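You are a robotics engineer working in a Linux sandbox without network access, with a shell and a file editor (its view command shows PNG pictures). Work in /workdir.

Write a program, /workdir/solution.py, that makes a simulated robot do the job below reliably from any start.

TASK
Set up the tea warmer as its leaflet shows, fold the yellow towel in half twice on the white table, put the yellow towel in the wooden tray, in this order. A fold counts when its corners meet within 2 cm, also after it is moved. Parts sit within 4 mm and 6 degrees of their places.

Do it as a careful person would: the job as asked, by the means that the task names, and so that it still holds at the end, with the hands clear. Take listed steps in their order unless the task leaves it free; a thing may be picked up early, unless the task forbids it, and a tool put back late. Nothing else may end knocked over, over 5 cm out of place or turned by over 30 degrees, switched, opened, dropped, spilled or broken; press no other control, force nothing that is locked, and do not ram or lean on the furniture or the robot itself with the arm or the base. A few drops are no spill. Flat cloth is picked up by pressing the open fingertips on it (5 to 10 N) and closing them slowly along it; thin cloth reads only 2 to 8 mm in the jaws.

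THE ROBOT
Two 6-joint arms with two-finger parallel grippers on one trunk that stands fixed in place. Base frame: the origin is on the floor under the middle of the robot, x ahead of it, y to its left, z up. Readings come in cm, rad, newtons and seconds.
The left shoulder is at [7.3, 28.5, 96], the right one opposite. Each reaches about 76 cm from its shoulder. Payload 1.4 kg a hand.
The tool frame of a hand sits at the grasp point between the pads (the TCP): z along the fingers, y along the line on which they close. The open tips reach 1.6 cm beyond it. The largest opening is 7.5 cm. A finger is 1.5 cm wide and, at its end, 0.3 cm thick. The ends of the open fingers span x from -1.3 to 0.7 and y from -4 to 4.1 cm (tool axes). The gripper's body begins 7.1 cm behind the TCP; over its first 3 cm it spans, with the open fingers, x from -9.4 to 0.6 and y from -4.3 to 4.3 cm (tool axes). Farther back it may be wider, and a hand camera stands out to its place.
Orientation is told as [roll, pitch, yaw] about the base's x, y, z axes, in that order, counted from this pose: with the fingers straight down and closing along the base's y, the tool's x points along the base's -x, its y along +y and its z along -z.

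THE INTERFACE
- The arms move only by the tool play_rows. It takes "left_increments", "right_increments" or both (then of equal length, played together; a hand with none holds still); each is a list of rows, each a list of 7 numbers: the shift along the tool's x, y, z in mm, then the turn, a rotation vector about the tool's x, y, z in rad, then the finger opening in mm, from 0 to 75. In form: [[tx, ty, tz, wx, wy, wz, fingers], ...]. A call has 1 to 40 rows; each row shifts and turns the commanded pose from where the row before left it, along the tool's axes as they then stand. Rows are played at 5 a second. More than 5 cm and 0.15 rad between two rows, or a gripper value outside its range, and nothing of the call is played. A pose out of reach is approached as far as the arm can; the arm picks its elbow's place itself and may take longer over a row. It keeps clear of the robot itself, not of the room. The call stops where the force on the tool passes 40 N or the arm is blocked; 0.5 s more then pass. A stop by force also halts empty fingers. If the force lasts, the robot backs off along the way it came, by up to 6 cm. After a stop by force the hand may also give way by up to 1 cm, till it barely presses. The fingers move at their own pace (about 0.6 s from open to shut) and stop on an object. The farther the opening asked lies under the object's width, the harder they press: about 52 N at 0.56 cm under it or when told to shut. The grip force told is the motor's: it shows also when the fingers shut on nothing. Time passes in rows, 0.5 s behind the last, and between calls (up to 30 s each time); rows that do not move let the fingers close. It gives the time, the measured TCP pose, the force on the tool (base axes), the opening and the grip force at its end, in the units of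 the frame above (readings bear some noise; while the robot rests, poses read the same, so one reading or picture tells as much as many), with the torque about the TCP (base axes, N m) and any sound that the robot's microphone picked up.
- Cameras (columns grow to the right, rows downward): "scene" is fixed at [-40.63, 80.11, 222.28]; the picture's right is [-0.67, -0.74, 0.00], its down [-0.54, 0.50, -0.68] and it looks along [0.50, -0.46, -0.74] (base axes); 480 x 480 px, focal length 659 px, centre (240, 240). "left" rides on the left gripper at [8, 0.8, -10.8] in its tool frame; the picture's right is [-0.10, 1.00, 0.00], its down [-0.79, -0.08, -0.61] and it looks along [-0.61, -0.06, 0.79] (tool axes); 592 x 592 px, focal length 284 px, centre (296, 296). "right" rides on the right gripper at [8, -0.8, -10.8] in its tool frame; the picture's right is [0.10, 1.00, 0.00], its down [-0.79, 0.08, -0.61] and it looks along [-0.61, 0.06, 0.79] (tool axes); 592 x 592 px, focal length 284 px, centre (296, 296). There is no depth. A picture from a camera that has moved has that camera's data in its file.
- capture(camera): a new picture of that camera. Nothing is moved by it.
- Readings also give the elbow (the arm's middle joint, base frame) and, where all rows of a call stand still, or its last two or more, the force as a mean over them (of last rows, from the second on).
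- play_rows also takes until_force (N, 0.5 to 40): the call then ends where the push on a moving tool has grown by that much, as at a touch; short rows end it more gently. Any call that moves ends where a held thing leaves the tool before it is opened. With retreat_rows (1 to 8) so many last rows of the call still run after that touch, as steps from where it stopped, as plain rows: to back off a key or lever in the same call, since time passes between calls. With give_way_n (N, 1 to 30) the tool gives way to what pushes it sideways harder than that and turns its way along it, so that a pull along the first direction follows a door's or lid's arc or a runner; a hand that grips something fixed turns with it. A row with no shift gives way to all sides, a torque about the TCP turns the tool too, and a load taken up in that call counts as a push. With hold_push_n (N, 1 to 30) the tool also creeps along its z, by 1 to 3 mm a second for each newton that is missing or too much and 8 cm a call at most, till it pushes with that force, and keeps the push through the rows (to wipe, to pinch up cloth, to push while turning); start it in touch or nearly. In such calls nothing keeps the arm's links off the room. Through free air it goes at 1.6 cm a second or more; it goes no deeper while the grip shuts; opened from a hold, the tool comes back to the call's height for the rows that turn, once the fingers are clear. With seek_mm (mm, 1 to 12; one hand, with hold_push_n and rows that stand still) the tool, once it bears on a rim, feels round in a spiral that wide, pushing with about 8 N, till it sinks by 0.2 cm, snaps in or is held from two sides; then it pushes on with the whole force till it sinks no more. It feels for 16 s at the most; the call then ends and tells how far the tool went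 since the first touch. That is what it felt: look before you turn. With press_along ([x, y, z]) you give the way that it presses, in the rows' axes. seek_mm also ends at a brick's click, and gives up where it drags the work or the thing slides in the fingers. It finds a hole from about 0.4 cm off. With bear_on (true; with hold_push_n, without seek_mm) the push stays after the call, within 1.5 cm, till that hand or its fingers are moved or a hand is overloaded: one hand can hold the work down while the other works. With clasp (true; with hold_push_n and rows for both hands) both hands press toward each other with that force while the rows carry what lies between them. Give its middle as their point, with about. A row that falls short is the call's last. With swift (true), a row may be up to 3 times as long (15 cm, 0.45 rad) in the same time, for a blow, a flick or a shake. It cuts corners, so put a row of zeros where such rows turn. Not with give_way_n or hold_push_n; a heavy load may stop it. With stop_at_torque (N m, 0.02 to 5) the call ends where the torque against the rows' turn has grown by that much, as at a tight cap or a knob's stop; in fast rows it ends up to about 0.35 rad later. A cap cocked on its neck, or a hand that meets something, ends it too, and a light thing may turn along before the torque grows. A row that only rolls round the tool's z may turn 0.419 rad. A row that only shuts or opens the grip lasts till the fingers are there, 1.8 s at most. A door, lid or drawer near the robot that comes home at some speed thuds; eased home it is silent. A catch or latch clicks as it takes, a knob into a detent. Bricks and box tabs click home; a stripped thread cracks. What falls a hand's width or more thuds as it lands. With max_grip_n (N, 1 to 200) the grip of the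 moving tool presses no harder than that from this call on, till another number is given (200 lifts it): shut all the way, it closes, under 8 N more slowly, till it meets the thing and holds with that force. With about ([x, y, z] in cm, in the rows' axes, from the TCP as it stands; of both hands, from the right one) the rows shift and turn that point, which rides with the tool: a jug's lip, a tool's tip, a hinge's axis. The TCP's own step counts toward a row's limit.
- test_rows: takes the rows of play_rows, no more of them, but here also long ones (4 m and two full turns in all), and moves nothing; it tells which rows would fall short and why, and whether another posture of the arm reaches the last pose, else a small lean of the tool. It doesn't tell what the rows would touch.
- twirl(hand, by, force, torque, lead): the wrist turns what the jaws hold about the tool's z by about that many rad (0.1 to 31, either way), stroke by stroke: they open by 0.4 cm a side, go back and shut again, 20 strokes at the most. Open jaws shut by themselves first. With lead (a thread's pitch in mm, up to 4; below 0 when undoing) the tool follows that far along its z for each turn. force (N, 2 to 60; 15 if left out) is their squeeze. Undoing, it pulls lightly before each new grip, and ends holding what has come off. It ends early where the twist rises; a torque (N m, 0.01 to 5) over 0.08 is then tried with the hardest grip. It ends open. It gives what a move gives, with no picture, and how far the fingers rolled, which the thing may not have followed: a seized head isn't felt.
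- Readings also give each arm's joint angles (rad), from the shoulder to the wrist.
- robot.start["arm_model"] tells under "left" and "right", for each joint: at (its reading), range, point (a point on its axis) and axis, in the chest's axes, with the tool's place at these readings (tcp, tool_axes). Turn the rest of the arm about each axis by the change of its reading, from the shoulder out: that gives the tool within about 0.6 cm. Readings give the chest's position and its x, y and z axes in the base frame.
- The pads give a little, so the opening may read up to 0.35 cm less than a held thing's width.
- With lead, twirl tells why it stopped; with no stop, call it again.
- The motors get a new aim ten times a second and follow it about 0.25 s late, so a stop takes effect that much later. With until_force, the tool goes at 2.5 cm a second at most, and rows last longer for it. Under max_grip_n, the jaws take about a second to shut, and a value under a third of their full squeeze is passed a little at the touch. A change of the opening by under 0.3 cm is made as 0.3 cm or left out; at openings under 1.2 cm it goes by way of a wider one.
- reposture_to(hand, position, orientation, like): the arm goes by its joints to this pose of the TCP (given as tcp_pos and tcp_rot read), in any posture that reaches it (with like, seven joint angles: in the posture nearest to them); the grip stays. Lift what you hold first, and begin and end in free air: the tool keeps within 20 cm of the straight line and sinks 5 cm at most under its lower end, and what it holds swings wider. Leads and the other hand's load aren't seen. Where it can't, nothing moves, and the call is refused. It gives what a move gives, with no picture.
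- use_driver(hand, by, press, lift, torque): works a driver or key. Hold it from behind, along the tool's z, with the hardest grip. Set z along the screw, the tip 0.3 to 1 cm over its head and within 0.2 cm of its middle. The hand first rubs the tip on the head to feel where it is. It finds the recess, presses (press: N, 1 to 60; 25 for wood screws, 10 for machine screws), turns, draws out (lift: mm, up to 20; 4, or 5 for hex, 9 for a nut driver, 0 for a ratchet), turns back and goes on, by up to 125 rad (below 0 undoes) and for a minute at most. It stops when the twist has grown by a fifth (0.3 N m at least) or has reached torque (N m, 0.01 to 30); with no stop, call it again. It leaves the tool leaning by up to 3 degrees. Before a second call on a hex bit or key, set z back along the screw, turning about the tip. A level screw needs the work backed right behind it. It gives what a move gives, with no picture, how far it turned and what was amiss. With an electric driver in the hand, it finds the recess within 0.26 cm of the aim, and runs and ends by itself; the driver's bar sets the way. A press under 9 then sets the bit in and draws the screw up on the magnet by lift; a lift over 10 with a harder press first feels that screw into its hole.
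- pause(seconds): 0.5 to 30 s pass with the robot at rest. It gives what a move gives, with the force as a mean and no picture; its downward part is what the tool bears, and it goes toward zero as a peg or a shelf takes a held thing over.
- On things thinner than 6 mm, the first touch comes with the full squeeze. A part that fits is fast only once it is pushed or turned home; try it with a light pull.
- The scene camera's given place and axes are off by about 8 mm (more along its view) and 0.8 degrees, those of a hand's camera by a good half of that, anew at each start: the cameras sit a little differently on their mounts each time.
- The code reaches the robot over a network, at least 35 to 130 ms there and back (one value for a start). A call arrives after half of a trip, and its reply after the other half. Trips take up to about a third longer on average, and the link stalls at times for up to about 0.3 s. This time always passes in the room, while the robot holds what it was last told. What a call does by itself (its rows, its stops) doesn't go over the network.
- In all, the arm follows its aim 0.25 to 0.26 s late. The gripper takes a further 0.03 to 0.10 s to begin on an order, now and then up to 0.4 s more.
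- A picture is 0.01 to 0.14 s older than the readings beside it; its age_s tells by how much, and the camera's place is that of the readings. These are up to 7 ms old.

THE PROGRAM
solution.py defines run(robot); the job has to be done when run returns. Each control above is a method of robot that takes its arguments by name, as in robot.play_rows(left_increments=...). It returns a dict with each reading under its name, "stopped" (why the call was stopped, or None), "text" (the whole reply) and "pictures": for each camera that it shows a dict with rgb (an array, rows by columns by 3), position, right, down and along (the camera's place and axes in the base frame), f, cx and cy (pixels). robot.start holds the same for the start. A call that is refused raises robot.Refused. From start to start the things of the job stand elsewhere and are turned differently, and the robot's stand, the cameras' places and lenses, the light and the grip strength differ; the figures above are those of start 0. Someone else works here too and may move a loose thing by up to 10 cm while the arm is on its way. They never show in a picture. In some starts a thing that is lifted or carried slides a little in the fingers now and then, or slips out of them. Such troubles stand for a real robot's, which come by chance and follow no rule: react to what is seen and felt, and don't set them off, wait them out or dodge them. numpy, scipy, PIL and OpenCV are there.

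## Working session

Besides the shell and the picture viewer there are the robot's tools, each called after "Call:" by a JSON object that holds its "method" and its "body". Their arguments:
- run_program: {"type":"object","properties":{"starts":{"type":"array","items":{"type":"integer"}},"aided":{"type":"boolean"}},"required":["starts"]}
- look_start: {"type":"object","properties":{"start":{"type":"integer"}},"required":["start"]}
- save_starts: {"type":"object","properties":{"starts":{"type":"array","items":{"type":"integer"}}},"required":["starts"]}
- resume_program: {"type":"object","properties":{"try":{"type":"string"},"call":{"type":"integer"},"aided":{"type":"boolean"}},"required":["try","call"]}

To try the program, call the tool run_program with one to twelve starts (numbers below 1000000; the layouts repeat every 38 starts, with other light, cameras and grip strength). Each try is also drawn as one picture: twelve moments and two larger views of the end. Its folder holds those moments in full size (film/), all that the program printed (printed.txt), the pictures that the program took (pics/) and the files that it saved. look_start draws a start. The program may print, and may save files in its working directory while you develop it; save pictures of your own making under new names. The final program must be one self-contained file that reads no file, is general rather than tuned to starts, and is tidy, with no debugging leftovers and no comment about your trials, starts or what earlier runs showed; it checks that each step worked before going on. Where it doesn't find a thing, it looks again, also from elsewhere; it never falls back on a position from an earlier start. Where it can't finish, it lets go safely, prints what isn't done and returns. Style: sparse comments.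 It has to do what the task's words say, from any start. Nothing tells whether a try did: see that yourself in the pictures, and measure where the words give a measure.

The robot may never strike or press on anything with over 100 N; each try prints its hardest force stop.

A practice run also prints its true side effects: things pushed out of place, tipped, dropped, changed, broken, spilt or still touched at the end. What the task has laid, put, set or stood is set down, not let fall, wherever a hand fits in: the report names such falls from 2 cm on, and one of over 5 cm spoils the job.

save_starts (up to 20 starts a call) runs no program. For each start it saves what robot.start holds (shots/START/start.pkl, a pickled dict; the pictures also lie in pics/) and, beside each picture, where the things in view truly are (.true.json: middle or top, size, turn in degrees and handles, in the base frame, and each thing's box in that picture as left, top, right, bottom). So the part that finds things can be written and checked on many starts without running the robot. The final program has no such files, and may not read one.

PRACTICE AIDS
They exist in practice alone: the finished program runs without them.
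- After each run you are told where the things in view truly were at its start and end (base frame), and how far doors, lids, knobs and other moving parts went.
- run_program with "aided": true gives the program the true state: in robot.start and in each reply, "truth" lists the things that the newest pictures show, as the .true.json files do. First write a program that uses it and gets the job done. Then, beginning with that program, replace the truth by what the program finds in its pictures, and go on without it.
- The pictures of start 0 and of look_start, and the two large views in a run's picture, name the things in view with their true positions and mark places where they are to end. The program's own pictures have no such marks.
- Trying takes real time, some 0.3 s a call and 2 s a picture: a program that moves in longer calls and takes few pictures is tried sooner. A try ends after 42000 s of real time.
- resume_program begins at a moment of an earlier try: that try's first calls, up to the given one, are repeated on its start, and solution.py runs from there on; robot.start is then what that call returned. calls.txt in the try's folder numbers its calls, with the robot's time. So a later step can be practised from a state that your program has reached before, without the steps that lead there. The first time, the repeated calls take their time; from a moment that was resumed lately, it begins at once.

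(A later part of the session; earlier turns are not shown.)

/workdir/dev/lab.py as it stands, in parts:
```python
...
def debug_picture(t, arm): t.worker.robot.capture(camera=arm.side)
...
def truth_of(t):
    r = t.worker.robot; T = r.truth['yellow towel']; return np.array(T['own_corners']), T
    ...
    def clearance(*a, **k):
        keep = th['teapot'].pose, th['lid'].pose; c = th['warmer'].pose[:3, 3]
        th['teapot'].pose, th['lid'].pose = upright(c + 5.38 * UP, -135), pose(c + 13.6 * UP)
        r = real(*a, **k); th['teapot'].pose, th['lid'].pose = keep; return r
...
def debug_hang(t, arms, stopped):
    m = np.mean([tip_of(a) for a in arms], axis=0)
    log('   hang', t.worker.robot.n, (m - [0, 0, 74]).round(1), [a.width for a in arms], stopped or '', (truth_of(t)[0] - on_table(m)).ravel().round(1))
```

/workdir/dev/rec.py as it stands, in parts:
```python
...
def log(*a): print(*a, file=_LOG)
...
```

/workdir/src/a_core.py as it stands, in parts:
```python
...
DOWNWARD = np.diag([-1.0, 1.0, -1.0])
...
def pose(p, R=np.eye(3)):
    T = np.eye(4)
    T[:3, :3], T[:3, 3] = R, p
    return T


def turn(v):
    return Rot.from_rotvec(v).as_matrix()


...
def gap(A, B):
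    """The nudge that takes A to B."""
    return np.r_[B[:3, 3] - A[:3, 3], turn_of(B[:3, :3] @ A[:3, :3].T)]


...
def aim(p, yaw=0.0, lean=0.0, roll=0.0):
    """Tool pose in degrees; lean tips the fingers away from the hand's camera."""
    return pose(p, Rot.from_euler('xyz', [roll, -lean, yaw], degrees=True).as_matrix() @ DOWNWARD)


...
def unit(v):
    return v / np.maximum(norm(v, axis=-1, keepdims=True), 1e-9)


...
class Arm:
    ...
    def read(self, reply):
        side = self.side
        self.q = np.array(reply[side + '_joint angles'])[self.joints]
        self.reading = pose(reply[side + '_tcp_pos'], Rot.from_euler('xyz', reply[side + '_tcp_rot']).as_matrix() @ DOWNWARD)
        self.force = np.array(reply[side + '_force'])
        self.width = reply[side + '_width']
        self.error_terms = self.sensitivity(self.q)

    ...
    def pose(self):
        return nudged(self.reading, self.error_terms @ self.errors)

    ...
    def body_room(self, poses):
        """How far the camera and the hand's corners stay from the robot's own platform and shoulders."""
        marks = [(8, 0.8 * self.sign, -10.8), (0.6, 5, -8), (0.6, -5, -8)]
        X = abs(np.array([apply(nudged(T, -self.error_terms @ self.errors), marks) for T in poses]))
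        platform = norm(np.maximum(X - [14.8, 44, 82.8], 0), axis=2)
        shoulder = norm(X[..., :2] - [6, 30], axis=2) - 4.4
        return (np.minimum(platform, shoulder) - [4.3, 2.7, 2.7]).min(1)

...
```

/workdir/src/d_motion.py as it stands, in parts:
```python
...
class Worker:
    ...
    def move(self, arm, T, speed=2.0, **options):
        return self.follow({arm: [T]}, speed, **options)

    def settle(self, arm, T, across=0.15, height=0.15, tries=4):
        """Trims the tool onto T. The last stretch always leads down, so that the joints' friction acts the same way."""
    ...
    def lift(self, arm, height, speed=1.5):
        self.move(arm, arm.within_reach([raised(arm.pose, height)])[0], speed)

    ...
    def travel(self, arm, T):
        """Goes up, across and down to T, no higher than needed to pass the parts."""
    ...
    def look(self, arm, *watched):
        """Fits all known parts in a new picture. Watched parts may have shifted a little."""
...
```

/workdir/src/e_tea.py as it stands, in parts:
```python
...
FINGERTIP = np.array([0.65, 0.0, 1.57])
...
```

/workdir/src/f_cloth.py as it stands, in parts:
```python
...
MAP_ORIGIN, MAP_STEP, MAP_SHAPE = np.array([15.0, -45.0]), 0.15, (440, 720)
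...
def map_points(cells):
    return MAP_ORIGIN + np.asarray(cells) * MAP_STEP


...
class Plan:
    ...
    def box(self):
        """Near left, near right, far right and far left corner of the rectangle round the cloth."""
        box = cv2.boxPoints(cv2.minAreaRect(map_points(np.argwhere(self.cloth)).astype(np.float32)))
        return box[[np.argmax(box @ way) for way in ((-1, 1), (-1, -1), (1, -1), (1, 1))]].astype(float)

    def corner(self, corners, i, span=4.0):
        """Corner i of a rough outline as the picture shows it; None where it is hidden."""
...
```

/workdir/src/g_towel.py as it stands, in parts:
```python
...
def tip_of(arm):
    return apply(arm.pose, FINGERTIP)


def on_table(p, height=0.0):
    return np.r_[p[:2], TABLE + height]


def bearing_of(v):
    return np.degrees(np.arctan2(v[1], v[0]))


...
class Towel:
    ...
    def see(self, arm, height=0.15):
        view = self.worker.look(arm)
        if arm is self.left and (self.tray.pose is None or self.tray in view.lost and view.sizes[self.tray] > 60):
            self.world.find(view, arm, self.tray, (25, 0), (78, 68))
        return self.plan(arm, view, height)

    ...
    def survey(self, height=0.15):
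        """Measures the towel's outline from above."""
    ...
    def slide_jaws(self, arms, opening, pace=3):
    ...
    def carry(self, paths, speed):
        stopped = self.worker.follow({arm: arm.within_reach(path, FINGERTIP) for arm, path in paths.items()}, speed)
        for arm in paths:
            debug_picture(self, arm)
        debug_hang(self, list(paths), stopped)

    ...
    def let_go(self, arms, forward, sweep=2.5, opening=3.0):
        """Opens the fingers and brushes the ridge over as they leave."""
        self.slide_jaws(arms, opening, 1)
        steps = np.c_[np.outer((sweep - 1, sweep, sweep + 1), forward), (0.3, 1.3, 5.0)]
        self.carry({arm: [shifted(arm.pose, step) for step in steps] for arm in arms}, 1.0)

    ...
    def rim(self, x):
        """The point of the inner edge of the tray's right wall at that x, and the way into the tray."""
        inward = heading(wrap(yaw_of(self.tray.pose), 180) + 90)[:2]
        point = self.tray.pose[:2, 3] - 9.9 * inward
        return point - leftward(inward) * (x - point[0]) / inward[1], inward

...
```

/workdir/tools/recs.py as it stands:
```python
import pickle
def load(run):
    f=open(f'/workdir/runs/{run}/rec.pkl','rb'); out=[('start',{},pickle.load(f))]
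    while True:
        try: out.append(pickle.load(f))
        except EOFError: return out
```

```bash
cd /workdir && cat src/f_cloth.py dev/lab.py dev/rec.py dev/x13.py dev/x11.py dev/x15.py dev/x2.py tools/build.sh tools/rb.sh
```

```text
# ---------------------------------------------------------------- seeing the towel

MAP_ORIGIN, MAP_STEP, MAP_SHAPE = np.array([15.0, -45.0]), 0.15, (440, 720)
BY_OUTLINE = (('cloth', 1.0, 6.0), ('cloth', 0.25, 1.5))
BY_PATTERN = (('yellow', 0.2, 2.0), ('yellow', 0.05, 0.5))


def map_points(cells):
    return MAP_ORIGIN + np.asarray(cells) * MAP_STEP


def turned(points, degrees):
    return points @ turn(UP * np.radians(degrees))[:2, :2].T


def disc(radius):
    size = 2 * int(radius / MAP_STEP) + 1
    return cv2.getStructuringElement(cv2.MORPH_ELLIPSE, (size, size))


def morph(mask, operation, radius):
    return cv2.morphologyEx(mask.astype(np.uint8), operation, disc(radius)) > 0


def largest(mask):
    labels = ndimage.label(mask)[0]
    return mask & (labels == np.argmax(np.bincount(labels.ravel(), mask.ravel())))


class Plan:
    """A picture laid on a level plane, rows along x and columns along y, with the towel marked."""

    def __init__(self, view, free, z, brink):
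        u, depth = view.project(np.insert(map_points(np.moveaxis(np.indices(MAP_SHAPE), 0, -1)), 2, z, axis=-1))
        self.seen = (depth > 1) & lookup(free, u, False)
        self.image = cv2.GaussianBlur(cv2.remap(view.image, (u - 0.5).astype(np.float32), None, cv2.INTER_LINEAR), (0, 0), 0.8)
        r, g, b = cv2.split(self.image)
        level = (r + g + b) / 3
        self.seen &= level > 0.2
        self.seen[:int((brink - MAP_ORIGIN[0]) / MAP_STEP)] = False
        yellow, red = (np.where(self.seen, v / (level + 0.05), 1).astype(np.float32) for v in ((r + g) / 2 - b, r - g))
        yellow, red = (v - cv2.erode(cv2.blur(v, (5, 5)), disc(2.2)) for v in (yellow, red))
        other = morph(self.seen & ((red > 0.55 * yellow + 0.08) | (g - r > 0.12 * level)), cv2.MORPH_OPEN, 0.2)
        yellow *= self.seen & ~morph(other, cv2.MORPH_DILATE, 0.4)
        crossings = morph(yellow > 0.36, cv2.MORPH_OPEN, 0.2)
        near = largest(morph(crossings, cv2.MORPH_DILATE, 2.2))
        stripes = morph(near & (yellow > 0.13), cv2.MORPH_OPEN, 0.2)
        self.cloth = largest(morph(morph(stripes, cv2.MORPH_CLOSE, 0.3), cv2.MORPH_CLOSE, 2.5))
        self.yellow = yellow

    def at(self, mask, points):
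        cells = np.round((points - MAP_ORIGIN) / MAP_STEP).astype(int)
        return mask[tuple(np.moveaxis(np.clip(cells, 0, np.array(MAP_SHAPE) - 1), -1, 0))]

    def edge(self, point, outward, half=2.0, span=7.0):
        """How far outward of the point the cloth ends; None where that is hidden."""
        steps = np.arange(-span, span, 0.1)
        lines = point + np.arange(-half, half + 0.1, 0.25)[:, None, None] * outward[::-1] * [1, -1] + steps[:, None] * outward
        cloth, seen = self.at(self.cloth, lines), self.at(self.seen, lines)
        last = len(steps) - 1 - cloth[:, ::-1].argmax(1)
        ends = [steps[j] for i, j in enumerate(last) if j < len(steps) - 6 and seen[i, max(j - 3, 0):j + 6].all()]
        return np.percentile(ends, 70) + 0.05 if len(ends) > 4 else None

    def box(self):
        """Near left, near right, far right and far left corner of the rectangle round the cloth."""
        box = cv2.boxPoints(cv2.minAreaRect(map_points(np.argwhere(self.cloth)).astype(np.float32)))
        return box[[np.argmax(box @ way) for way in ((-1, 1), (-1, -1), (1, -1), (1, 1))]].astype(float)

    def corner(self, corners, i, span=4.0):
        """Corner i of a rough outline as the picture shows it; None where it is hidden."""
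        point, axes = corners[i], unit(corners[i] - corners[[i - 1, i - 3]])
        for _ in range(2):
            beyond = [self.edge(point - 2.6 * other, outward, 2.0, span) for outward, other in (axes, axes[::-1])]
            if None in beyond:
                return None
            point = point + beyond @ axes
        return point

    def match(self, other, point, patch, guess, angle, stages):
        """Finds a patch round the point in another plan: the point's place there, the turn and the likeness."""
        patch = patch[self.at(self.seen, point + patch)]
        for layer, step, swing in stages:
            pattern, best = self.at(getattr(self, layer), point + patch), 0.0
            shifts = guess + step * np.array(list(product(range(-7, 8), repeat=2)))
            for trial in angle + swing * np.arange(-3, 4):
                points = shifts[:, None] + turned(patch, trial)
                seen = other.at(other.seen, points)
                count = seen.sum(1, keepdims=True)
                a, b = (seen * (v - (seen * v).sum(1, keepdims=True) / (count + 1e-9)) for v in (pattern, other.at(getattr(other, layer), points)))
                likeness = (a * b).sum(1) / (norm(a, axis=1) * norm(b, axis=1) + 1e-9) * (count[:, 0] > 0.2 * len(patch))
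                if likeness.max() > best:
                    guess, angle, best = shifts[likeness.argmax()], trial, likeness.max()
        return guess, angle, best


def grid(xs, ys, step):
    return np.array(list(product(np.arange(*xs, step), np.arange(*ys, step))))
STARTS={0: [20.0, -52.1, 98.9, 27.4, -0.1, 96.8], 1: [30.7, -24.6, 103.2, 27.0, 4.5, 100.8], 2: [22.2, -50.5, 96.8, 26.5, 6.3, 96.8], 3: [29.6, -15.5, 99.3, 30.4, 13.8, 101.1], 4: [34.8, -18.7, 96.8, 30.6, 13.2, 96.8], 5: [21.8, -50.9, 96.7, 27.1, 3.4, 96.8], 6: [32.2, -36.0, 96.8, 27.1, -0.9, 96.8], 7: [20.0, -52.4, 96.8, 27.3, 1.1, 96.8], 8: [31.8, -30.9, 96.8, 26.8, 5.2, 96.8], 9: [31.4, -30.0, 96.8, 27.1, 3.3, 96.8], 10: [18.1, -53.7, 102.2, 27.3, 0.8, 96.9], 11: [24.9, -47.7, 96.7, 31.4, 11.3, 96.8], 12: [32.5, -28.5, 99.1, 27.3, 2.0, 96.9], 13: [24.2, -48.4, 96.7, 30.9, 12.2, 96.8], 14: [18.8, -53.0, 96.8, 27.3, 0.9, 96.8], 15: [23.8, -49.2, 96.6, 31.4, 11.3, 96.8], 16: [18.2, -53.0, 96.8, 27.2, 2.6, 96.8], 17: [31.0, -24.4, 101.9, 27.0, 4.1, 96.8], 18: [18.8, -52.8, 96.7, 27.4, 1.2, 96.8], 19: [31.9, -28.8, 96.8, 27.2, 2.3, 96.8], 20: [31.2, -24.1, 96.8, 26.7, 5.0, 96.7], 21: [31.6, -39.7, 96.8, 26.9, -4.2, 96.8], 22: [33.1, -21.7, 96.8, 26.6, 5.9, 96.8], 23: [17.1, -53.5, 96.8, 27.2, -1.3, 96.9], 24: [33.7, -28.6, 96.8, 26.8, 5.2, 96.9], 25: [32.8, -21.9, 99.7, 26.5, 6.3, 100.6], 26: [18.6, -52.8, 96.8, 27.2, 2.5, 96.9], 27: [24.4, -48.7, 96.7, 31.6, 11.2, 96.8], 28: [30.5, -25.0, 102.6, 26.7, 5.9, 100.8], 29: [32.5, -30.9, 96.8, 27.3, 1.9, 99.1], 30: [30.8, -24.7, 96.8, 27.2, 2.8, 96.8], 31: [31.1, -24.2, 96.8, 32.1, 8.9, 96.8], 32: [34.5, -31.0, 96.8, 27.0, 4.5, 96.8], 33: [23.4, -49.0, 96.8, 31.9, 9.7, 96.8], 34: [26.0, -46.8, 101.0, 30.6, 13.7, 99.5], 35: [21.2, -51.0, 96.8, 27.2, 1.9, 96.9],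 36: [31.9, -23.2, 103.0, 27.0, 4.2, 96.8], 37: [30.3, -25.2, 102.1, 26.6, 6.5, 96.8]}
def which(robot):
    p = np.r_[robot.start['right_tcp_pos'], robot.start['left_tcp_pos']]
    return min(STARTS, key=lambda s: norm(p - STARTS[s]))
def debug_picture(t, arm): t.worker.robot.capture(camera=arm.side)
def debug_plan(t, p):
    im = np.clip(p.image * 200, 0, 255).astype(np.uint8) * p.seen[..., None]
    im[p.cloth & ~morph(p.cloth, cv2.MORPH_ERODE, .15)] = (255, 0, 0)
    cv2.imwrite(f'plan_{t.worker.robot.n:03d}.jpg', im[::-1, ::-1, ::-1])
def truth_of(t):
    r = t.worker.robot; T = r.truth['yellow towel']; return np.array(T['own_corners']), T
def debug_corners(t, tag):
    C, T = truth_of(t); log('TOWEL', tag, 'mine', t.corners.ravel().round(1), 'true', C.ravel().round(1), 'top', T['top_z'], 'open', T.get('lies_open'))
def result(t, tag):
    C, T = truth_of(t); d = lambda a, b: (C[a] - C[b]).round(1)
    log('RESULT', tag, '#', t.worker.robot.n, '0-3', d(0, 3), '1-2', d(1, 2), *(('0-1', d(0, 1), '3-2', d(3, 2), 'max', norm(C[:, None] - C, axis=2).max().round(1)) if tag != 'fold1' else ()), 'top', T['top_z'], 'open', T.get('lies_open'))
def quick_start(robot):
    """Calibrates the right arm on the loose parts and pretends that the stack stands."""
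    w = Worker(robot); w.picture(w.left); w.park(w.left); tea = TeaWarmer(w)
    for x, y, z, yaw, lean in SEARCH_POSES[:3] + [(42, -14, 98, 25, 20), (34, -8, 96, -15, 5)]:
        w.travel(w.right, aim((x, y, z), yaw, lean)); tea.look()
    w.park(w.right); pretend(w); return w
def pretend(w):
    real = w.world.clearance; th = w.things
    def clearance(*a, **k):
        keep = th['teapot'].pose, th['lid'].pose; c = th['warmer'].pose[:3, 3]
        th['teapot'].pose, th['lid'].pose = upright(c + 5.38 * UP, -135), pose(c + 13.6 * UP)
        r = real(*a, **k); th['teapot'].pose, th['lid'].pose = keep; return r
    w.world.clearance = clearance
def debug_hang(t, arms, stopped):
    m = np.mean([tip_of(a) for a in arms], axis=0)
    log('   hang', t.worker.robot.n, (m - [0, 0, 74]).round(1), [a.width for a in arms], stopped or '', (truth_of(t)[0] - on_table(m)).ravel().round(1))


# ======== development wrapper ========
import pickle, time, traceback
np.set_printoptions(precision=2, suppress=True, linewidth=220)
_LOG = open('dev.txt', 'w', buffering=1)
def log(*a): print(*a, file=_LOG)
def _strip(r):
    r = dict(r)
    if 'pictures' in r: r['pictures'] = {c: {k: v for k, v in p.items() if k != 'rgb'} for c, p in r['pictures'].items()}
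    return r
class Rec:
    def __init__(s, robot):
        s.r = robot; s.start = robot.start; s.Refused = robot.Refused; s.n = 0; s.truth = {}
        s.f = open('rec.pkl', 'wb'); pickle.dump(robot.start, s.f); s.note(robot.start)
    def note(s, r):
        s.seen = [t['name'] for t in r.get('truth') or []]
        for t in r.get('truth') or []: s.truth[t['name']] = t
    def __getattr__(s, name):
        def call(**k):
            t = time.time(); s.n += 1
            r = getattr(s.r, name)(**k); s.note(r)
            pickle.dump((name, k, _strip(r)), s.f); s.f.flush()
            if name == 'play_rows':
                o = {a: b for a, b in k.items() if 'incre' not in a and a != 'press_along'}
                for h in ('left', 'right'):
                    if h + '_increments' in k:
                        log(f'  #{s.n} t{r["clock"]:.0f} {h[0]} n{len(k[h+"_increments"])}', np.array(r[h + '_tcp_pos']), np.degrees(r[h + '_tcp_rot']).round(0), 'F', r[h + '_force'], 'w', r[h + '_width'], r[h + '_finger_force'], o or '', (r['stopped'] or (r['text'].split('arm can: ')[1] if 'arm can: ' in r['text'] else ''))[:75], r.get('sound') or '', f'{time.time()-t:.1f}s')
            else: log(f'  #{s.n}', name, k, f'{time.time()-t:.1f}s')
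            return r
        return call
_NAMES={'green tea warmer':'warmer','tealight':'tealight','cross grate':'grate','green teapot':'teapot','ginger piece':'ginger','steel infuser':'infuser','blooming tea ball':'ball','green teapot lid':'lid'}
def _overlay(view):
    im = view.rgb[:400].copy()
    for th, E in view.edges_before.items():
        if th.pose is None: continue
        T = th.place; u, n, a = image_normals(view, apply(T, E[:, :3]), E[:, 3:6] @ T[:3, :3].T)
        e, b = edge_offsets(view.image, u, n, E[:, 6:], np.full(len(E), 3.)); ok = (b > .04) & (abs(e) < .6 + 1.5 * np.hypot(.35, .025 * norm(a, axis=1)))
        for q, k in zip(u, ok): cv2.circle(im, (int(q[0]), int(q[1])), 1, (0, 0, 255) if k else (255, 0, 0), -1)
    return im
def debug_look(worker, arm, view):
    log('     met', ' '.join(f'{t.name[:5]}:{m:.2f}/{len(view.edges.get(t, []))}' for t, m in view.met.items()), 'lost' if view.lost else '', [t.name for t in view.lost] or '')
    cv2.imwrite(f'ov_{worker.robot.n:03d}.jpg', _overlay(view)[..., ::-1], [1, 88])
def log_truth(robot, worker):
    T = {_NAMES[n]: t for n, t in robot.truth.items() if n in _NAMES}
    if 'warmer' in T:
        w = np.array(T['warmer']['centre']); out = []
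        for n, z in dict(tealight=-1.1, grate=2.3, teapot=7.3, ginger=4.2, infuser=8.9, ball=7.6, lid=13.0).items():
            if n in T:
                d = np.array(T[n]['centre']) - w - [0, 0, z] - (.18 * heading(T[n]['yaw']) if n == 'teapot' else 0)
                if norm(d[:2]) < 5: out.append(f"{n[:5]}:{d[0]:.1f},{d[1]:.1f},{d[2]:.1f}" + (f" y{wrap(T[n]['yaw'] - T['warmer']['yaw'], 90):.0f}" if n in ('grate', 'teapot') else '') + (f" t{T[n]['tilt']}" if T[n]['tilt'] else ''))
        log('TRUTH', ' | '.join(out))
def save_state(worker, name='state.pkl'):
    keys = ('errors', 'mount', 'white', 'opening', 'held')
    pickle.dump(dict(n=worker.robot.n, start={k: v for k, v in worker.robot.start.items() if k != 'pictures'}, cov=worker.world.cov, corners=getattr(worker, 'corners', None), keep=getattr(worker, 'keep', None), arms=[{k: getattr(a, k) for k in keys} for a in worker.arms], things={n: t.pose for n, t in worker.things.items()}), open(name, 'wb'))
    log('STATE', name, 'call', worker.robot.n)
def load_state(robot, path):
    import base64, zlib; S = pickle.loads(zlib.decompress(base64.b64decode(path))); now = robot.start; robot.start = S['start']
    worker = Worker(robot); worker.world.cov = S['cov']; worker.corners = S.get('corners'); worker.keep = S.get('keep')
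    for a, d in zip(worker.arms, S['arms']):
        a.__dict__.update(d)
        if a.side + '_tcp_pos' in now: a.read(now)
    for n, T in S['things'].items(): worker.things[n].pose = T
    robot.start = dict(S['start'], **now); robot.n = S['n']
    return worker
VAR = {}
def side_view(t):
    w = t.worker; p, inward = t.rim(t.corners.mean(0)[0]); w.left.opening = 3.6
    w.travel(w.left, aim(np.r_[p + inward * 7, TABLE + 8], -60, 25)); t.see(w.left, 2.7)
def run(robot):
    robot = Rec(robot)
    try:
        if 'STATE' in globals():
            w = load_state(robot, STATE); pretend(w); t = Towel(w); t.corners = w.corners; v = V
            if w.keep: t.brink = w.keep[0]
        else:
            v = VAR.get(which(robot), VAR.get('all', ({}, None))); w = quick_start(robot); t = Towel(w); t.find(); w.corners = t.corners; save_state(w)
        log('RESULT variant', v)
        if v[0] is not None:
            t.lay_first(*w.keep[1:], **v[0]) if getattr(w, 'keep', None) else t.first_fold(**v[0])
            t.survey(.4); result(t, 'fold1'); w.corners = t.corners; save_state(w, 'state1.pkl')
            if v[1] is None: side_view(t)
        if v[1] is not None:
            t.second_fold(**v[1]); t.survey(.8); result(t, 'fold2'); w.corners = t.corners; save_state(w, 'state2.pkl')
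    except Exception:
        log(traceback.format_exc()); print(traceback.format_exc()[-100:])
def fold2(t, hold=7.4, h=9, tilt=0, tilt0=0, pull=None, sink=0, held=False, pinch=TWO_LAYERS, land=1.0, sweep=4, opening=3, lean=5, lead=0, who='left', end='left', dyaw=0):
    w, C = t.worker, t.corners; arm = getattr(w, who)
    a, b, c, d = (3, 0, 2, 1) if end == 'left' else (2, 1, 3, 0)
    start, goal = C[a] + unit(C[b] - C[a]) * hold, C[c] + unit(C[d] - C[c]) * hold
    forward = unit(goal - start); yaw = wrap(bearing_of(forward) + 90, 180) + dyaw
    global SINK, HELD; SINK, HELD = sink, held; options = []
    for p in np.arange(0, 17, 2.):
        for l in range(0, 31, 5):
            path = [tip_pose(on_table(goal - forward * (p + k), z), yaw, l) for k, z in ((pinch.flap + 5, 6), (pinch.flap, 1), (0, 2), (0, 6))]
            trouble = (arm.room(path) < 0.04).sum() + (w.world.clearance(path, 3.0) < 1.2).sum()
            options.append((20 * trouble + p / 2 + abs(l - 5) / 2.5, p, l))
    _, pull, lean = min(options); log('RESULT plan2', np.round(min(options), 1))
    if t.pinch(arm, start, -forward, pinch, yaw, lean) is None: raise Failed('pinch')
    result(t, 'pinched'); SINK, HELD = 0, False
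    start = tip_of(arm)[:2]; axis = np.cross(UP, np.r_[forward, 0])
    def hand(p, z, tilt, lead=0):
        T = tip_pose(on_table(p, z), yaw + lead, lean) @ pose(FINGERTIP)
        return nudged(T, np.r_[0, 0, 0, axis * np.radians(tilt)]) @ pose(-FINGERTIP)
    def go(path, speed=1.5):
        w.follow({arm: arm.within_reach([hand(*p) for p in path], FINGERTIP)}, speed); debug_picture(t, arm)
    go([(start, 2, -10), (start - forward * min(pull, 2), 5, 0), (start - forward * pull, 5, 0)]); result(t, 'lifted')
    start = start - forward * pull; C -= forward * pull
    go([(start + forward * 3, (h + 4.5) / 2, tilt0 / 2, lead), (start + forward * 10, h, tilt0, lead)])
    go([(start + forward * 17, h, tilt0, lead / 2)])
    plan = t.see(arm, 0.4)
    for i in (c, d):
        seen = plan.corner(C, i, 6.0); log('   far corner', C[i], seen)
        C[i] = C[i] if seen is None else seen
    debug_corners(t, 'mid2')
    goal = C[c] + unit(C[d] - C[c]) * hold - forward * pinch.flap
    go([(goal - forward * 5, min(h, 6), tilt), (goal, land, tilt)], 1.0)
    w.move(arm, arm.within_reach([hand(goal, land, tilt)], FINGERTIP)[0], 0.5)
    log('RESULT landed', (tip_of(arm) - on_table(goal)).round(1), arm.width, 'tilt', np.degrees(np.arcsin(-arm.pose[:2, 2] @ forward)).round())
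    t.let_go([arm], forward, sweep, opening); debug_picture(t, arm)
    C[[a, b]] = (C[[a, b]] + C[[c, d]]) / 2

def press(t, force=10):
    w, C, arm = t.worker, t.corners, t.left
    p = C[2] + unit(C[1] - C[2]) * 1.2 + unit(C[3] - C[2]) * 1.6; arm.opening = 1.0
    at = t.hand(arm, [on_table(p, 0.8)], 0, 5)[0]
    w.travel(arm, raised(at, 4)); w.move(arm, raised(at, 1.0), 1.0)
    w.jaws(arm, *[1.0] * 12, hold_push_n=force, press_along=(-arm.pose[2, :3]).tolist()); debug_picture(t, arm)
    result(t, 'pressing'); w.lift(arm, 4); debug_picture(t, arm); result(t, 'pressed')
def to_tray(t, pinch=FOUR_LAYERS, h=5):
    w, C, arm = t.worker, t.corners, t.left
    out = unit(C[0] + C[3] - C[1] - C[2]); yaw = bearing_of(out) - 90
    if t.pinch(arm, (C[0] + C[3]) / 2, out, pinch, yaw, 5) is None: raise Failed('pinch')
    result(t, 'held')
    start = tip_of(arm)[:2]; length = (start - (C[1] + C[2]) / 2) @ out
    T = t.tray.pose; tyaw = wrap(yaw_of(T), 180); way = heading(tyaw + 90)[:2]; along = heading(tyaw)[:2]
    end = T[:2, 3] + way * (length - 9.9 + 2.5) - along * 2
    log('RESULT tray', start.round(1), end.round(1), round(length, 1))
    w.follow({arm: t.hand(arm, [on_table(start + out, 2), on_table(start + out * 4, h), on_table(end - way * 14, h), on_table(end - way * 2, h)], tyaw, 5)}, 1.5)
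    t.see(arm, .8); result(t, 'over')
    w.follow({arm: t.hand(arm, [on_table(end, 3), on_table(end + way * .3, 1.7)], tyaw, 5)}, 0.7)
    debug_picture(t, arm); t.let_go([arm], way, 1.5, 3); debug_picture(t, arm)
    t.corners = C + end - start
VAR = {1: dict(sink=.25), 9: dict(held=True), 2: dict(sink=.25, tilt0=20), 18: dict(held=True, tilt0=20)}
def run(robot):
    robot = Rec(robot)
    try:
        if 'STATE' in globals():
            w = load_state(robot, STATE); pretend(w); t = Towel(w); t.corners = w.corners; v = V
        else:
            w = quick_start(robot); t = Towel(w); t.find(); t.survey(); w.corners = t.corners; save_state(w)
            t.first_fold(); t.survey(.4); result(t, 'fold1'); w.corners = t.corners; save_state(w, 'state1.pkl'); v = VAR.get(which(robot), {})
        log('RESULT variant', v)
        fold2(t, **v); result(t, 'fold2'); t.survey(.8); w.corners = t.corners; save_state(w, 'state2.pkl')
        to_tray(t); w.travel(t.left, w.overview(t.left, np.insert(t.corners, 2, TABLE, axis=1))); t.see(t.left, 1.2); result(t, 'end')
    except Exception:
        log(traceback.format_exc()); print(traceback.format_exc()[-100:])
def facing(t, middle, gap_, lean, z, phi=0):
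    left = heading(90 + phi)[:2]
    return {a: tip_pose(on_table(middle + left * a.sign * gap_ / 2, z), phi - 90 * a.sign, lean) for a in t.worker.arms}
def probe(t, P):
    rows = {a.side + '_increments': rows_between(a.reading, a.commands([T]), [4.8], [1]) for a, T in P.items()}
    return t.worker.robot.test_rows(**rows)['text']
def run(robot):
    robot = Rec(robot)
    try:
        w = load_state(robot, STATE); pretend(w); t = Towel(w); C = t.corners = w.corners; L, R = w.arms
        m = C.mean(0); fw = unit(C[2] + C[3] - C[0] - C[1]); left = leftward(fw); yaw = bearing_of(fw)
        exec(V, dict(globals(), **locals()))
    except Exception:
        log(traceback.format_exc()); print(traceback.format_exc()[-100:])
def run(robot):
    robot = Rec(robot)
    try:
        worker = Worker(robot)
        worker.park(worker.left)
        TeaWarmer(worker).set_up()
        robot.capture(camera='scene'); log_truth(robot, worker)
        worker.park(worker.right)
        save_state(worker)
    except Exception:
        log(traceback.format_exc()); print(traceback.format_exc()[-150:])
#!/bin/sh
cd /workdir; x=$1; shift; cat src/*.py dev/rec.py dev/lab.py dev/$x.py > solution.py; for l in "$@"; do echo "$l" >> solution.py; done; python -m pyflakes solution.py 2>/dev/null; python -m py_compile solution.py
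#!/bin/sh
# rb.sh xN run/state.pkl [lines]
cd /workdir; x=$1; st=$2; shift; shift; tools/build.sh $x "$@"; python tools/emb.py $st >> solution.py
```

```bash
cd /workdir && cat >> src/g_towel.py <<'EOF'

    def scoop(self, x, roll=50, lean=20, opening=3.6, low=1.0, path=((1.2, 0), (1.2, 0.75)), tab=2.6):
        """Slips one finger under the end that lies on the tray's rim, and grips both layers."""
        worker, arm = self.worker, self.left
        arm.opening = opening

        def hand(u, z):
            point, inward = self.rim(x)
            R = aim(0, bearing_of(inward) - 90, 0, -roll)[:3, :3] @ turn([0, np.radians(lean) * -1, 0]) if False else \
                Rot.from_euler('yxz', [-lean, -roll, bearing_of(inward) - 90], degrees=True).as_matrix() @ DOWNWARD
            return pose(on_table(point + u * inward, z) - R @ (FINGERTIP + [0, opening / 2 + 0.15, 0]), R)

        worker.travel(arm, hand(tab + 4, 7))
        worker.look(arm, self.tray)
        worker.move(arm, hand(tab + 1.5, 3))
        worker.settle(arm, hand(tab + 1.5, low), 0.2, 0.15)
        debug_picture(self, arm)
        for u, z in path:
            worker.move(arm, hand(u, low + z), 0.5)
            log('   scoop', gap(arm.pose, hand(u, low + z))[:3], arm.force)
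        debug_picture(self, arm)
        self.slide_jaws([arm], 0.0, 2)
        debug_picture(self, arm)
        log('RESULT scooped', arm.width, (truth_of(self)[0][[0, 3]] - tip_of(arm)).ravel().round(1))

    def second_fold(self, hold=7.0, h=9, roll=20, depth=1.8, land=1.2, sweep=3.5, opening=3.0, stop=False, **scoop):
        worker, arm, C = self.worker, self.left, self.corners.copy()
        self.scoop((C[3] + hold * unit(C[0] - C[3]))[0], **scoop)
        if stop:
            worker.lift(arm, 4)
            debug_picture(self, arm); debug_hang(self, [arm], None)
            return
        start, forward = tip_of(arm)[:2], unit(C[1] + C[2] - C[0] - C[3])
        goal = C[2] + hold * unit(C[1] - C[2])
        yaw, room = bearing_of(forward) + 90, (goal - start) @ forward

        def hand(point, z, lean, roll):
            R = Rot.from_euler('yxz', [-lean, roll, yaw], degrees=True).as_matrix() @ DOWNWARD
            return pose(on_table(point, z) - R @ FINGERTIP, R)

        options = []
        for pull, lean, r in product(np.arange(0, 10.1, 2), range(0, 46, 5), range(-10, roll + 1, 10)):
            poses = [hand(goal - forward * (pull + k), z, lean, r) for k, z in ((6, 6), (depth, 1), (-2, 2), (-2, 6))]
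            trouble = (arm.room(poses) < 0.04).sum() + (self.world.clearance(poses, 3.0) < 1.2).sum() + (arm.body_room(poses) < 0.3).sum()
            options.append((20 * trouble + pull / 4 + abs(lean - 15) / 5 + (roll - r) / 2, pull, lean, r))
        _, pull, lean, roll = min(options)
        log('RESULT plan2', np.round(min(options), 1))
        self.carry({arm: [hand(start, 6, lean, -50), hand(start - forward * pull, 6.5, lean, -50)]}, 1.2)
        start, C = start - forward * pull, C - forward * pull
        self.carry({arm: [hand(start + forward * 4, h, lean, -30), hand(start + forward * 11, h, lean, -10), hand(start + forward * 18, h, lean, 0)]}, 1.5)
        plan = self.see(arm, 0.4)
        for i in (1, 2):
            seen = plan.corner(C, i, 6.0)
            log('   far corner', C[i], seen, truth_of(self)[0][[1, 2]].ravel())
            C[i] = C[i] if seen is None else seen
        goal = C[2] + hold * unit(C[1] - C[2]) - forward * depth
        self.carry({arm: [hand(goal - forward * 5, min(h, 6), lean, roll), hand(goal, land, lean, roll)]}, 1.0)
        worker.move(arm, hand(goal, land, lean, roll), 0.5)
        log('RESULT landed', (tip_of(arm) - on_table(goal)).round(1), arm.width, (truth_of(self)[0] - on_table(goal)).ravel().round(1))
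        self.let_go([arm], forward, sweep, opening)
        C[[0, 3]] = (C[[0, 3]] + C[[1, 2]]) / 2
        self.corners = C
EOF
python - <<'EOF'
import re
p='/workdir/src/g_towel.py'; s=open(p).read()
s=s.replace("""aim(0, bearing_of(inward) - 90, 0, -roll)[:3, :3] @ turn([0, np.radians(lean) * -1, 0]) if False else \\
                ""","")
open(p,'w').write(s)
EOF
grep -n "FINGERTIP =" src/*.py; tools/rb.sh x13 045_start2/state1.pkl "V=(None,dict())"; cat tools/emb.py tools/sum.sh; ls runs | tail -5
```

```text
src/e_tea.py:21:FINGERTIP = np.array([0.65, 0.0, 1.57])
import sys,zlib,base64
print('STATE=%r'%base64.b64encode(zlib.compress(open('/workdir/runs/'+sys.argv[1].removeprefix('runs/'),'rb').read())).decode())
#!/bin/sh
# summary of the newest run (or of the run number given)
cd /workdir/runs; n=${1:-$(ls | tail -1 | cut -d_ -f1)}
for d in ${n}_*; do echo "## $d calls $(grep -c '^  #' $d/dev.txt) pics $(grep -c 'capture' $d/dev.txt)"; grep -E "^STATE|^== |SLIPPED|LOST|Error|Failed|^TRUTH|^RESULT|^!" $d/dev.txt | awk '/^== /{st=$3;next} /^TRUTH/{t=$0;next} {print st": "substr($0,1,170)} END{print t}'; done
044_start2
045_start12
045_start18
045_start2
045_start34
```

Call:
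{"method": "resume_program", "body": {"try": "045_start2", "call": 77, "aided": true}}

```text
start 2: the program ran to its end; ended at 177 s after 24 calls; force stops 0; side effects: none; picture: runs/046_start2/film.png
truly, at the start (base frame, cm): green tea warmer middle [54.0, -24.5, 76.5], turned -45.0 degrees; tealight middle [42.3, -26.7, 74.8], turned -85.0 degrees; cross grate middle [37.0, -39.5, 74.6], turned -41.0 degrees; green teapot middle [51.7, -51.4, 78.4], turned -172.0 degrees; ginger piece middle [34.2, -28.8, 74.8], turned -87.0 degrees; steel infuser middle [51.6, -36.6, 77.0], turned -94.0 degrees; blooming tea ball middle [39.9, -19.5, 76.0], turned -99.0 degrees; green teapot lid middle [35.8, -56.7, 75.9], turned -76.0 degrees; yellow towel middle [51.5, 2.9, 74.1], its own corners [[35.4, 21.2, 74.2], [36.6, -15.0, 74.3], [66.7, -14.9, 74.1], [65.5, 21.4, 74.1]], 100% lying open; white table top [56.5, -8.0, 74.0], turned -90.0 degrees; towel tray top [52.9, 33.0, 74.5], turned -1.0 degrees; little dish middle [39.9, -19.5, 74.6], turned -99.0 degrees; gingerbread roof middle [31.5, -80.5, 75.2], turned 0.0 degrees; lower tree half middle [45.5, -76.1, 78.7], turned -90.0 degrees; gingerbread fence middle [40.5, -80.5, 76.9], turned -90.0 degrees; wooden tray middle [52.9, 33.0, 75.2], turned -1.0 degrees
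truly, at the end (base frame, cm): green tea warmer middle [54.0, -24.5, 76.5], turned -45.0 degrees; tealight middle [42.3, -26.7, 74.8], turned -85.0 degrees; cross grate middle [37.0, -39.5, 74.6], turned -41.0 degrees; green teapot middle [51.7, -51.4, 78.4], turned -172.0 degrees; ginger piece middle [34.2, -28.8, 74.8], turned -87.0 degrees; steel infuser middle [51.6, -36.6, 77.0], turned -94.0 degrees; blooming tea ball middle [39.9, -19.5, 76.0], turned -99.0 degrees; green teapot lid middle [35.8, -56.7, 75.9], turned -76.0 degrees; yellow towel middle [44.2, 6.8, 74.7], its own corners [[50.0, -2.7, 75.0], [51.8, -1.0, 74.1], [51.8, -2.0, 74.2], [50.6, -1.8, 74.6]], 26% lying open; white table top [56.5, -8.0, 74.0], turned -90.0 degrees; towel tray top [52.9, 32.9, 74.5], turned -1.0 degrees; wooden tray middle [52.9, 32.9, 75.2], turned -1.0 degrees; little dish middle [39.9, -19.5, 74.6], turned -99.0 degrees
```

```bash
cd /workdir && grep -v "^  #" runs/046_start2/dev.txt | cut -c1-230; ls runs/046_start2/pics; python tools/pm.py 4 440 0,0,592,480 046_start2:78-101
```

```text
RESULT variant (None, {})
   travel left [46.03 29.73 83.59] -2 height 90.3 miss [ 0.16  0.23 -0.19]
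     met warme:0.88/111 teapo:0.72/87 teali:1.00/7 ball:1.00/11 infus:0.81/21 tray:0.76/117  
   scoop [-0.01 -0.2   0.36] [ 0.7  0.3 -0.1]
   scoop [ 0.02  0.06 -0.02] [-0.3  0.6 -0.4]
RESULT scooped 0.24 [4.  2.5 0.7 4.4 0.6 1.4]
RESULT plan2 [ 4.5 10.  25.  20. ]
   hang 90 [45.8 32.8  6.6] [0.24]  [  3.5   2.9   7.1   5.7 -32.    0.1   5.8 -32.9   0.2   4.2   1.9   6.6]
   hang 92 [45.9 14.8  9.1] [0.24]  [  3.9   1.2  11.6   5.6 -14.    0.1   5.7 -15.    0.2   4.6   0.2  10.2]
     met tray:0.65/145  
   far corner [36.42 -1.07] [37.43 -0.73] [51.5  0.8 74.1 51.6 -0.2 74.2]
   far corner [52.1  -1.45] [52.23 -0.78] [51.5  0.8 74.1 51.6 -0.2 74.2]
   hang 95 [45.5  1.5  1.8] [0.24]  [ 4.4 -0.1  4.3  6.1 -1.1  0.1  6.2 -2.   0.2  4.7 -1.2  2.3]
RESULT landed [0.1 0.2 1.4] 0.24 [ 4.6 -0.1  4.   6.3 -0.6  0.1  6.4 -1.5  0.2  5.  -0.9  2. ]
   hang 99 [45.  -3.3  5.3] [2.94]  [5.  0.6 1.  6.8 2.3 0.1 6.8 1.3 0.2 5.6 1.5 0.6]
   travel left [43.95  8.3  83.23] 0 height 83.2 miss [0.18 0.22 0.1 ]
     met warme:1.00/35 tray:0.95/110  
TOWEL survey mine [37.6 14.9 37.5 -2.9 51.8 -3.2 53.8 14.4] true [50.  -2.7 75.  51.8 -1.  74.1 51.8 -2.  74.2 50.6 -1.8 74.6] top 77.7 open 0.26
RESULT fold2 # 101 0-3 [-0.6 -0.9  0.4] 1-2 [ 0.   1.  -0.1] 0-1 [-1.8 -1.7  0.9] 3-2 [-1.2  0.2  0.4] max 2.6 top 77.7 open 0.26
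STATE state2.pkl call 101
098_left.json
098_left.png
100_left.json
100_left.png
105_left.json
105_left.png
108_left.json
108_left.png
111_left.json
111_left.png
113_left.json
113_left.png
116_left.json
116_left.png
117_left.json
117_left.png
119_left.json
119_left.png
124_left.json
124_left.png
126_left.json
126_left.png
```

View /workdir/view/m.png

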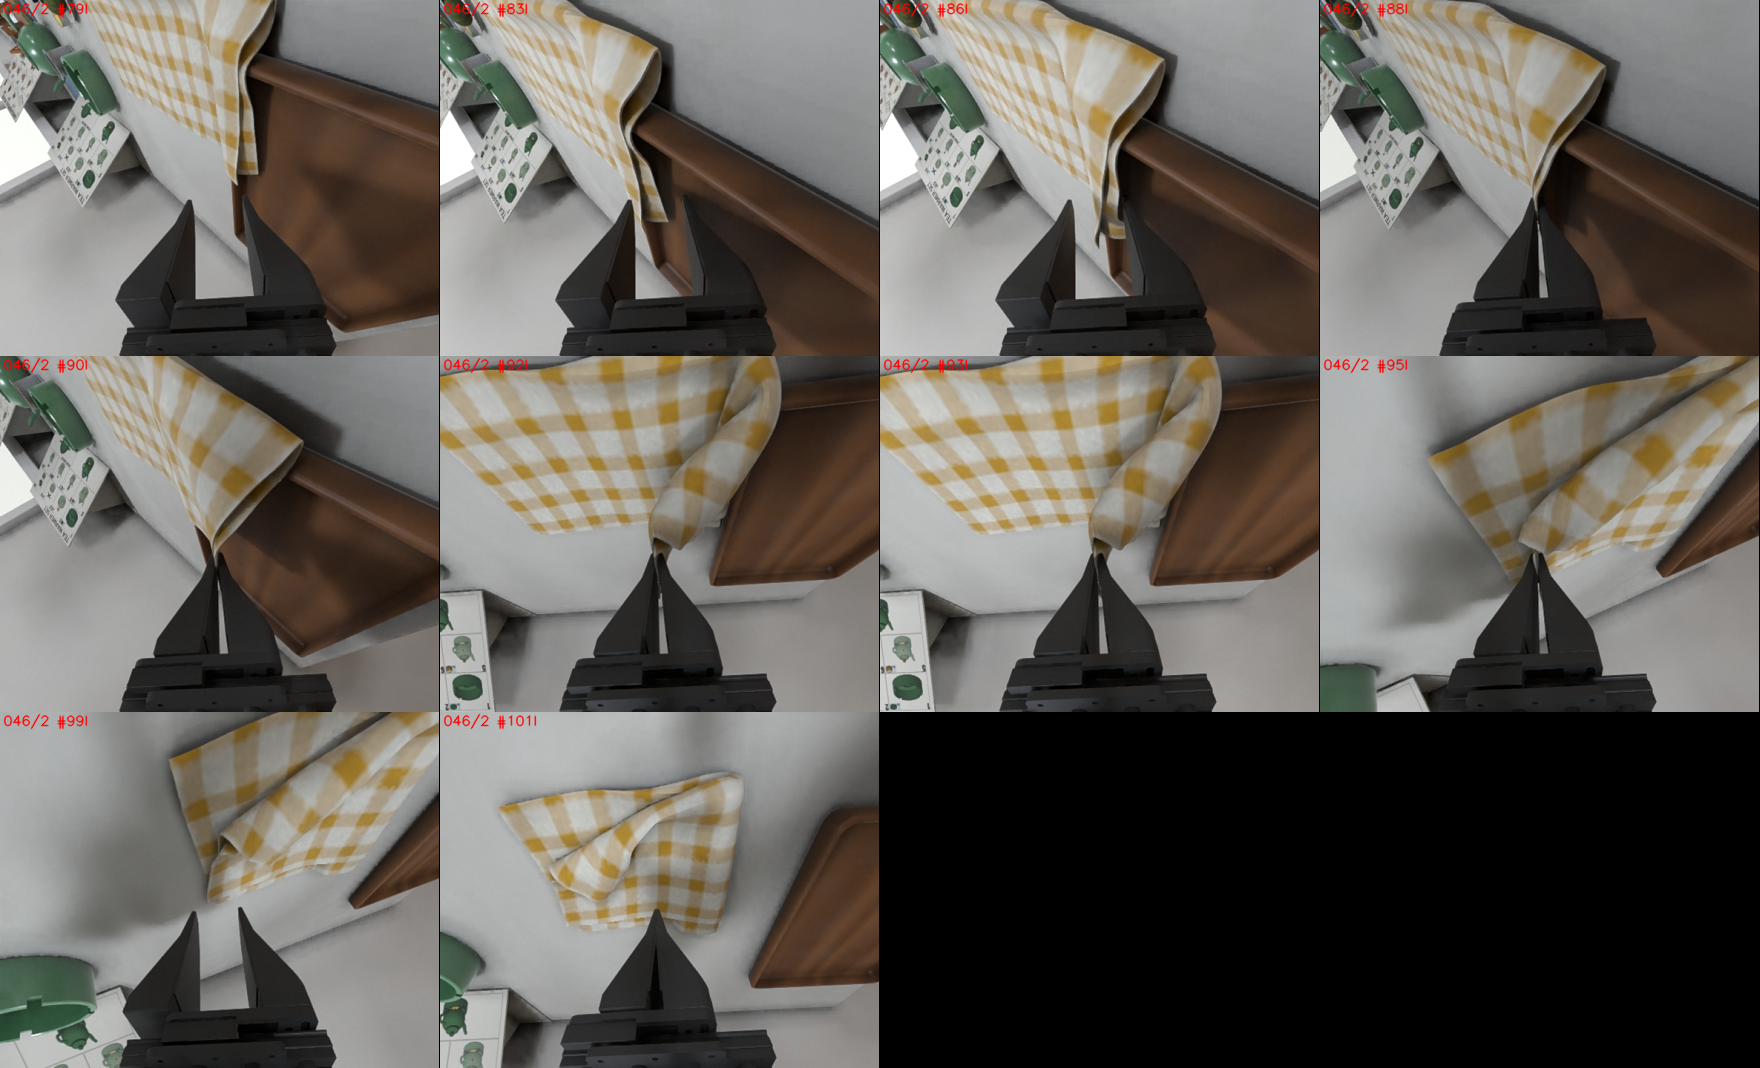

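```bash
cd /workdir && ls runs/046_start2/film; python -c "
from PIL import Image
im=Image.open('runs/046_start2/film.png'); print(im.size)"
```

```text
00_0s.png
01_12s.png
02_30s.png
03_44s.png
04_56s.png
05_69s.png
06_86s.png
07_99s.png
08_117s.png
09_133s.png
10_164s.png
11_177s.png
(1280, 1000)
```

View /workdir/runs/046_start2/film.png

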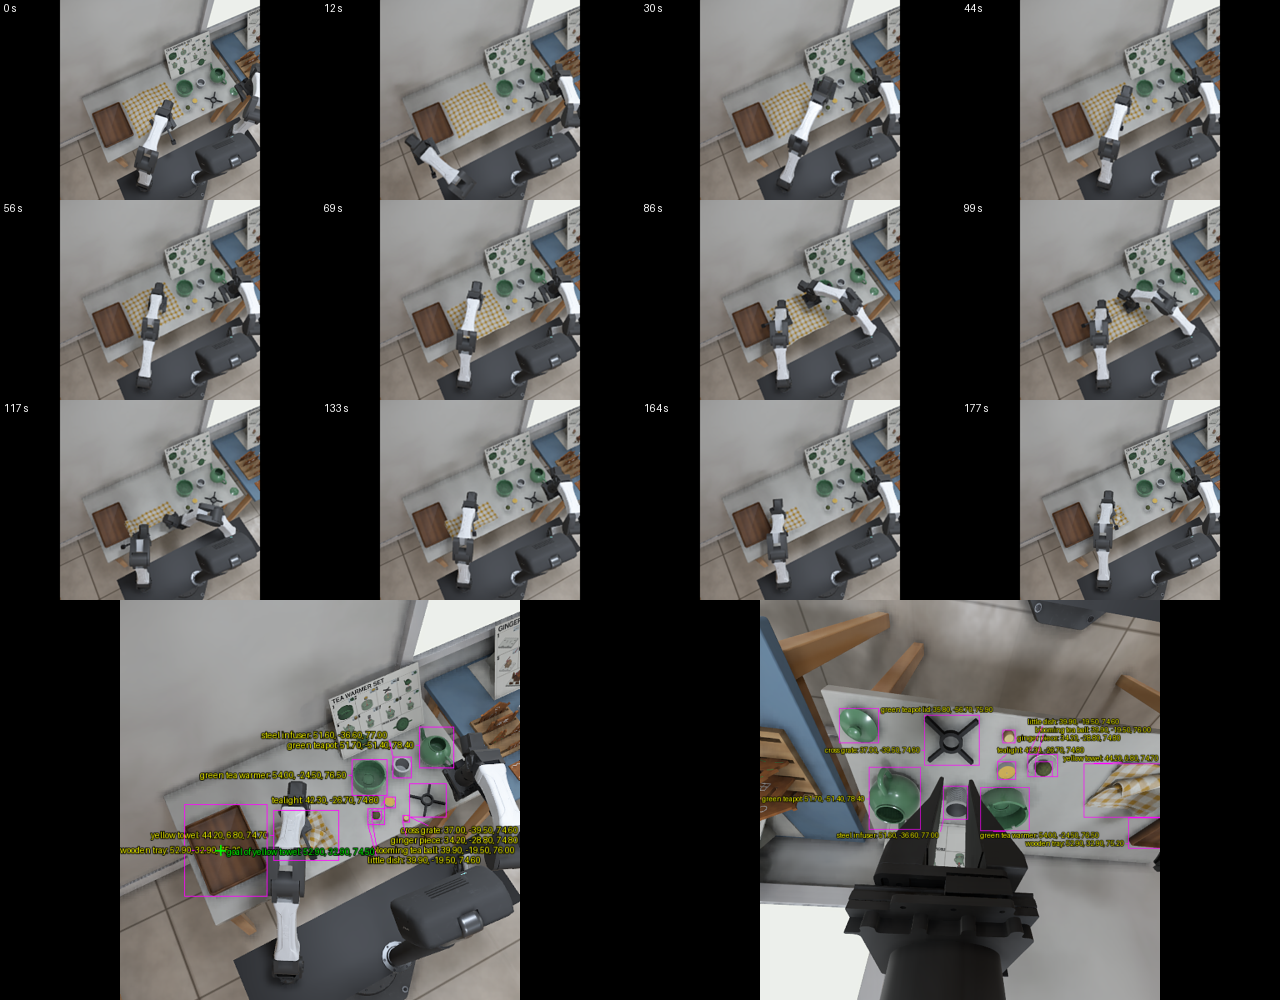

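```bash
cd /workdir && python - <<'EOF'
p='/workdir/src/g_towel.py'; s=open(p).read()
i=s.index("    def second_fold(")
s=s[:i]+'''    def strip(self):
        """The once folded towel's corners, taken from the part that lies flat."""
        plan = self.survey(0.4)
        point, inward = self.rim(self.corners[:, 0].mean())
        plan.cloth &= (map_points(np.moveaxis(np.indices(MAP_SHAPE), 0, -1)) - point) @ inward < -9
        C = plan.box()
        left = unit(C[0] + C[3] - C[1] - C[2])
        C[[0, 3]] += np.outer((point - C[[0, 3]]) @ inward / (left @ inward), left)
        log('RESULT strip', C.ravel().round(1), truth_of(self)[0][:, :2].ravel())
        return C

    def second_fold(self, hold=7.0, h=9, roll=20, depth=1.8, land=1.2, sweep=3.5, opening=3.0, stop=False, most=10, **scoop):
        worker, arm, C = self.worker, self.left, self.strip()
        start, goal = (C[a] + hold * unit(C[b] - C[a]) for a, b in ((3, 0), (2, 1)))
        forward = unit(goal - start)
        yaw = bearing_of(forward) + 90

        def hand(point, z, lean, roll):
            R = Rot.from_euler('yxz', [-lean, roll, yaw], degrees=True).as_matrix() @ DOWNWARD
            return pose(on_table(point, z) - R @ FINGERTIP, R)

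        options = []
        for pull, lean, r in product(np.arange(0, most + 0.1, 2), range(0, 46, 5), range(-10, roll + 1, 10)):
            poses = [hand(goal - forward * (pull + k), z, lean, r) for k, z in ((6, 6), (depth, 1), (-2, 2), (-2, 6))]
            poses += [hand(start - forward * k, z, lean, -50) for k, z in ((3, 2), (pull, 6))]
            trouble = (arm.room(poses) < 0.04).sum() + (self.world.clearance(poses[:4], 3.0) < 1.2).sum() + (arm.body_room(poses) < 0.3).sum()
            options.append((20 * trouble + pull / 4 + abs(lean - 15) / 5 + (roll - r) / 2, pull, lean, r))
        _, pull, lean, roll = min(options)
        log('RESULT plan2', np.round(min(options), 1))
        self.scoop(start[0], lean=lean, **scoop)
        if stop:
            worker.lift(arm, 4)
            debug_picture(self, arm); debug_hang(self, [arm], None)
            return
        start = tip_of(arm)[:2]
        self.carry({arm: [hand(start, 6, lean, -50), hand(start - forward * pull, 6.5, lean, -50)]}, 1.2)
        start, C = start - forward * pull, C - forward * pull
        self.carry({arm: [hand(start + forward * 4, h, lean, -30), hand(start + forward * 11, h, lean, -10)]}, 1.5)
        self.carry({arm: [hand(start + forward * 18, h, lean, 0)]}, 1.5)
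        plan = self.see(arm, 0.4)
        for i in (1, 2):
            seen = plan.corner(C, i, 6.0)
            log('   far corner', C[i], seen, truth_of(self)[0][[1, 2]].ravel())
            C[i] = C[i] if seen is None else seen
        goal = C[2] + hold * unit(C[1] - C[2]) - forward * depth
        self.carry({arm: [hand(goal - forward * 5, min(h, 6), lean, roll), hand(goal, land, lean, roll)]}, 1.0)
        worker.move(arm, hand(goal, land, lean, roll), 0.5)
        log('RESULT landed', (tip_of(arm) - on_table(goal)).round(1), arm.width, (truth_of(self)[0] - on_table(goal)).ravel().round(1))
        self.let_go([arm], forward, sweep, opening)
        C[[0, 3]] = (C[[0, 3]] + C[[1, 2]]) / 2
        self.corners = C
'''
open(p,'w').write(s)
EOF
tools/rb.sh x13 045_start2/state1.pkl "V=(None,dict())"
cat > tools/show.sh <<'EOF'
#!/bin/sh
# text and pictures of the newest try
cd /workdir; d=$(ls runs | tail -1); grep -E "^RESULT|hang|far corner|scoop|Error|Failed|File|STATE" runs/$d/dev.txt | cut -c1-200; python tools/pm.py ${1:-4} ${2:-440} 0,0,592,480 $d:${3:-0-999}
EOF
chmod +x tools/show.sh
```

```text
(no output)
```

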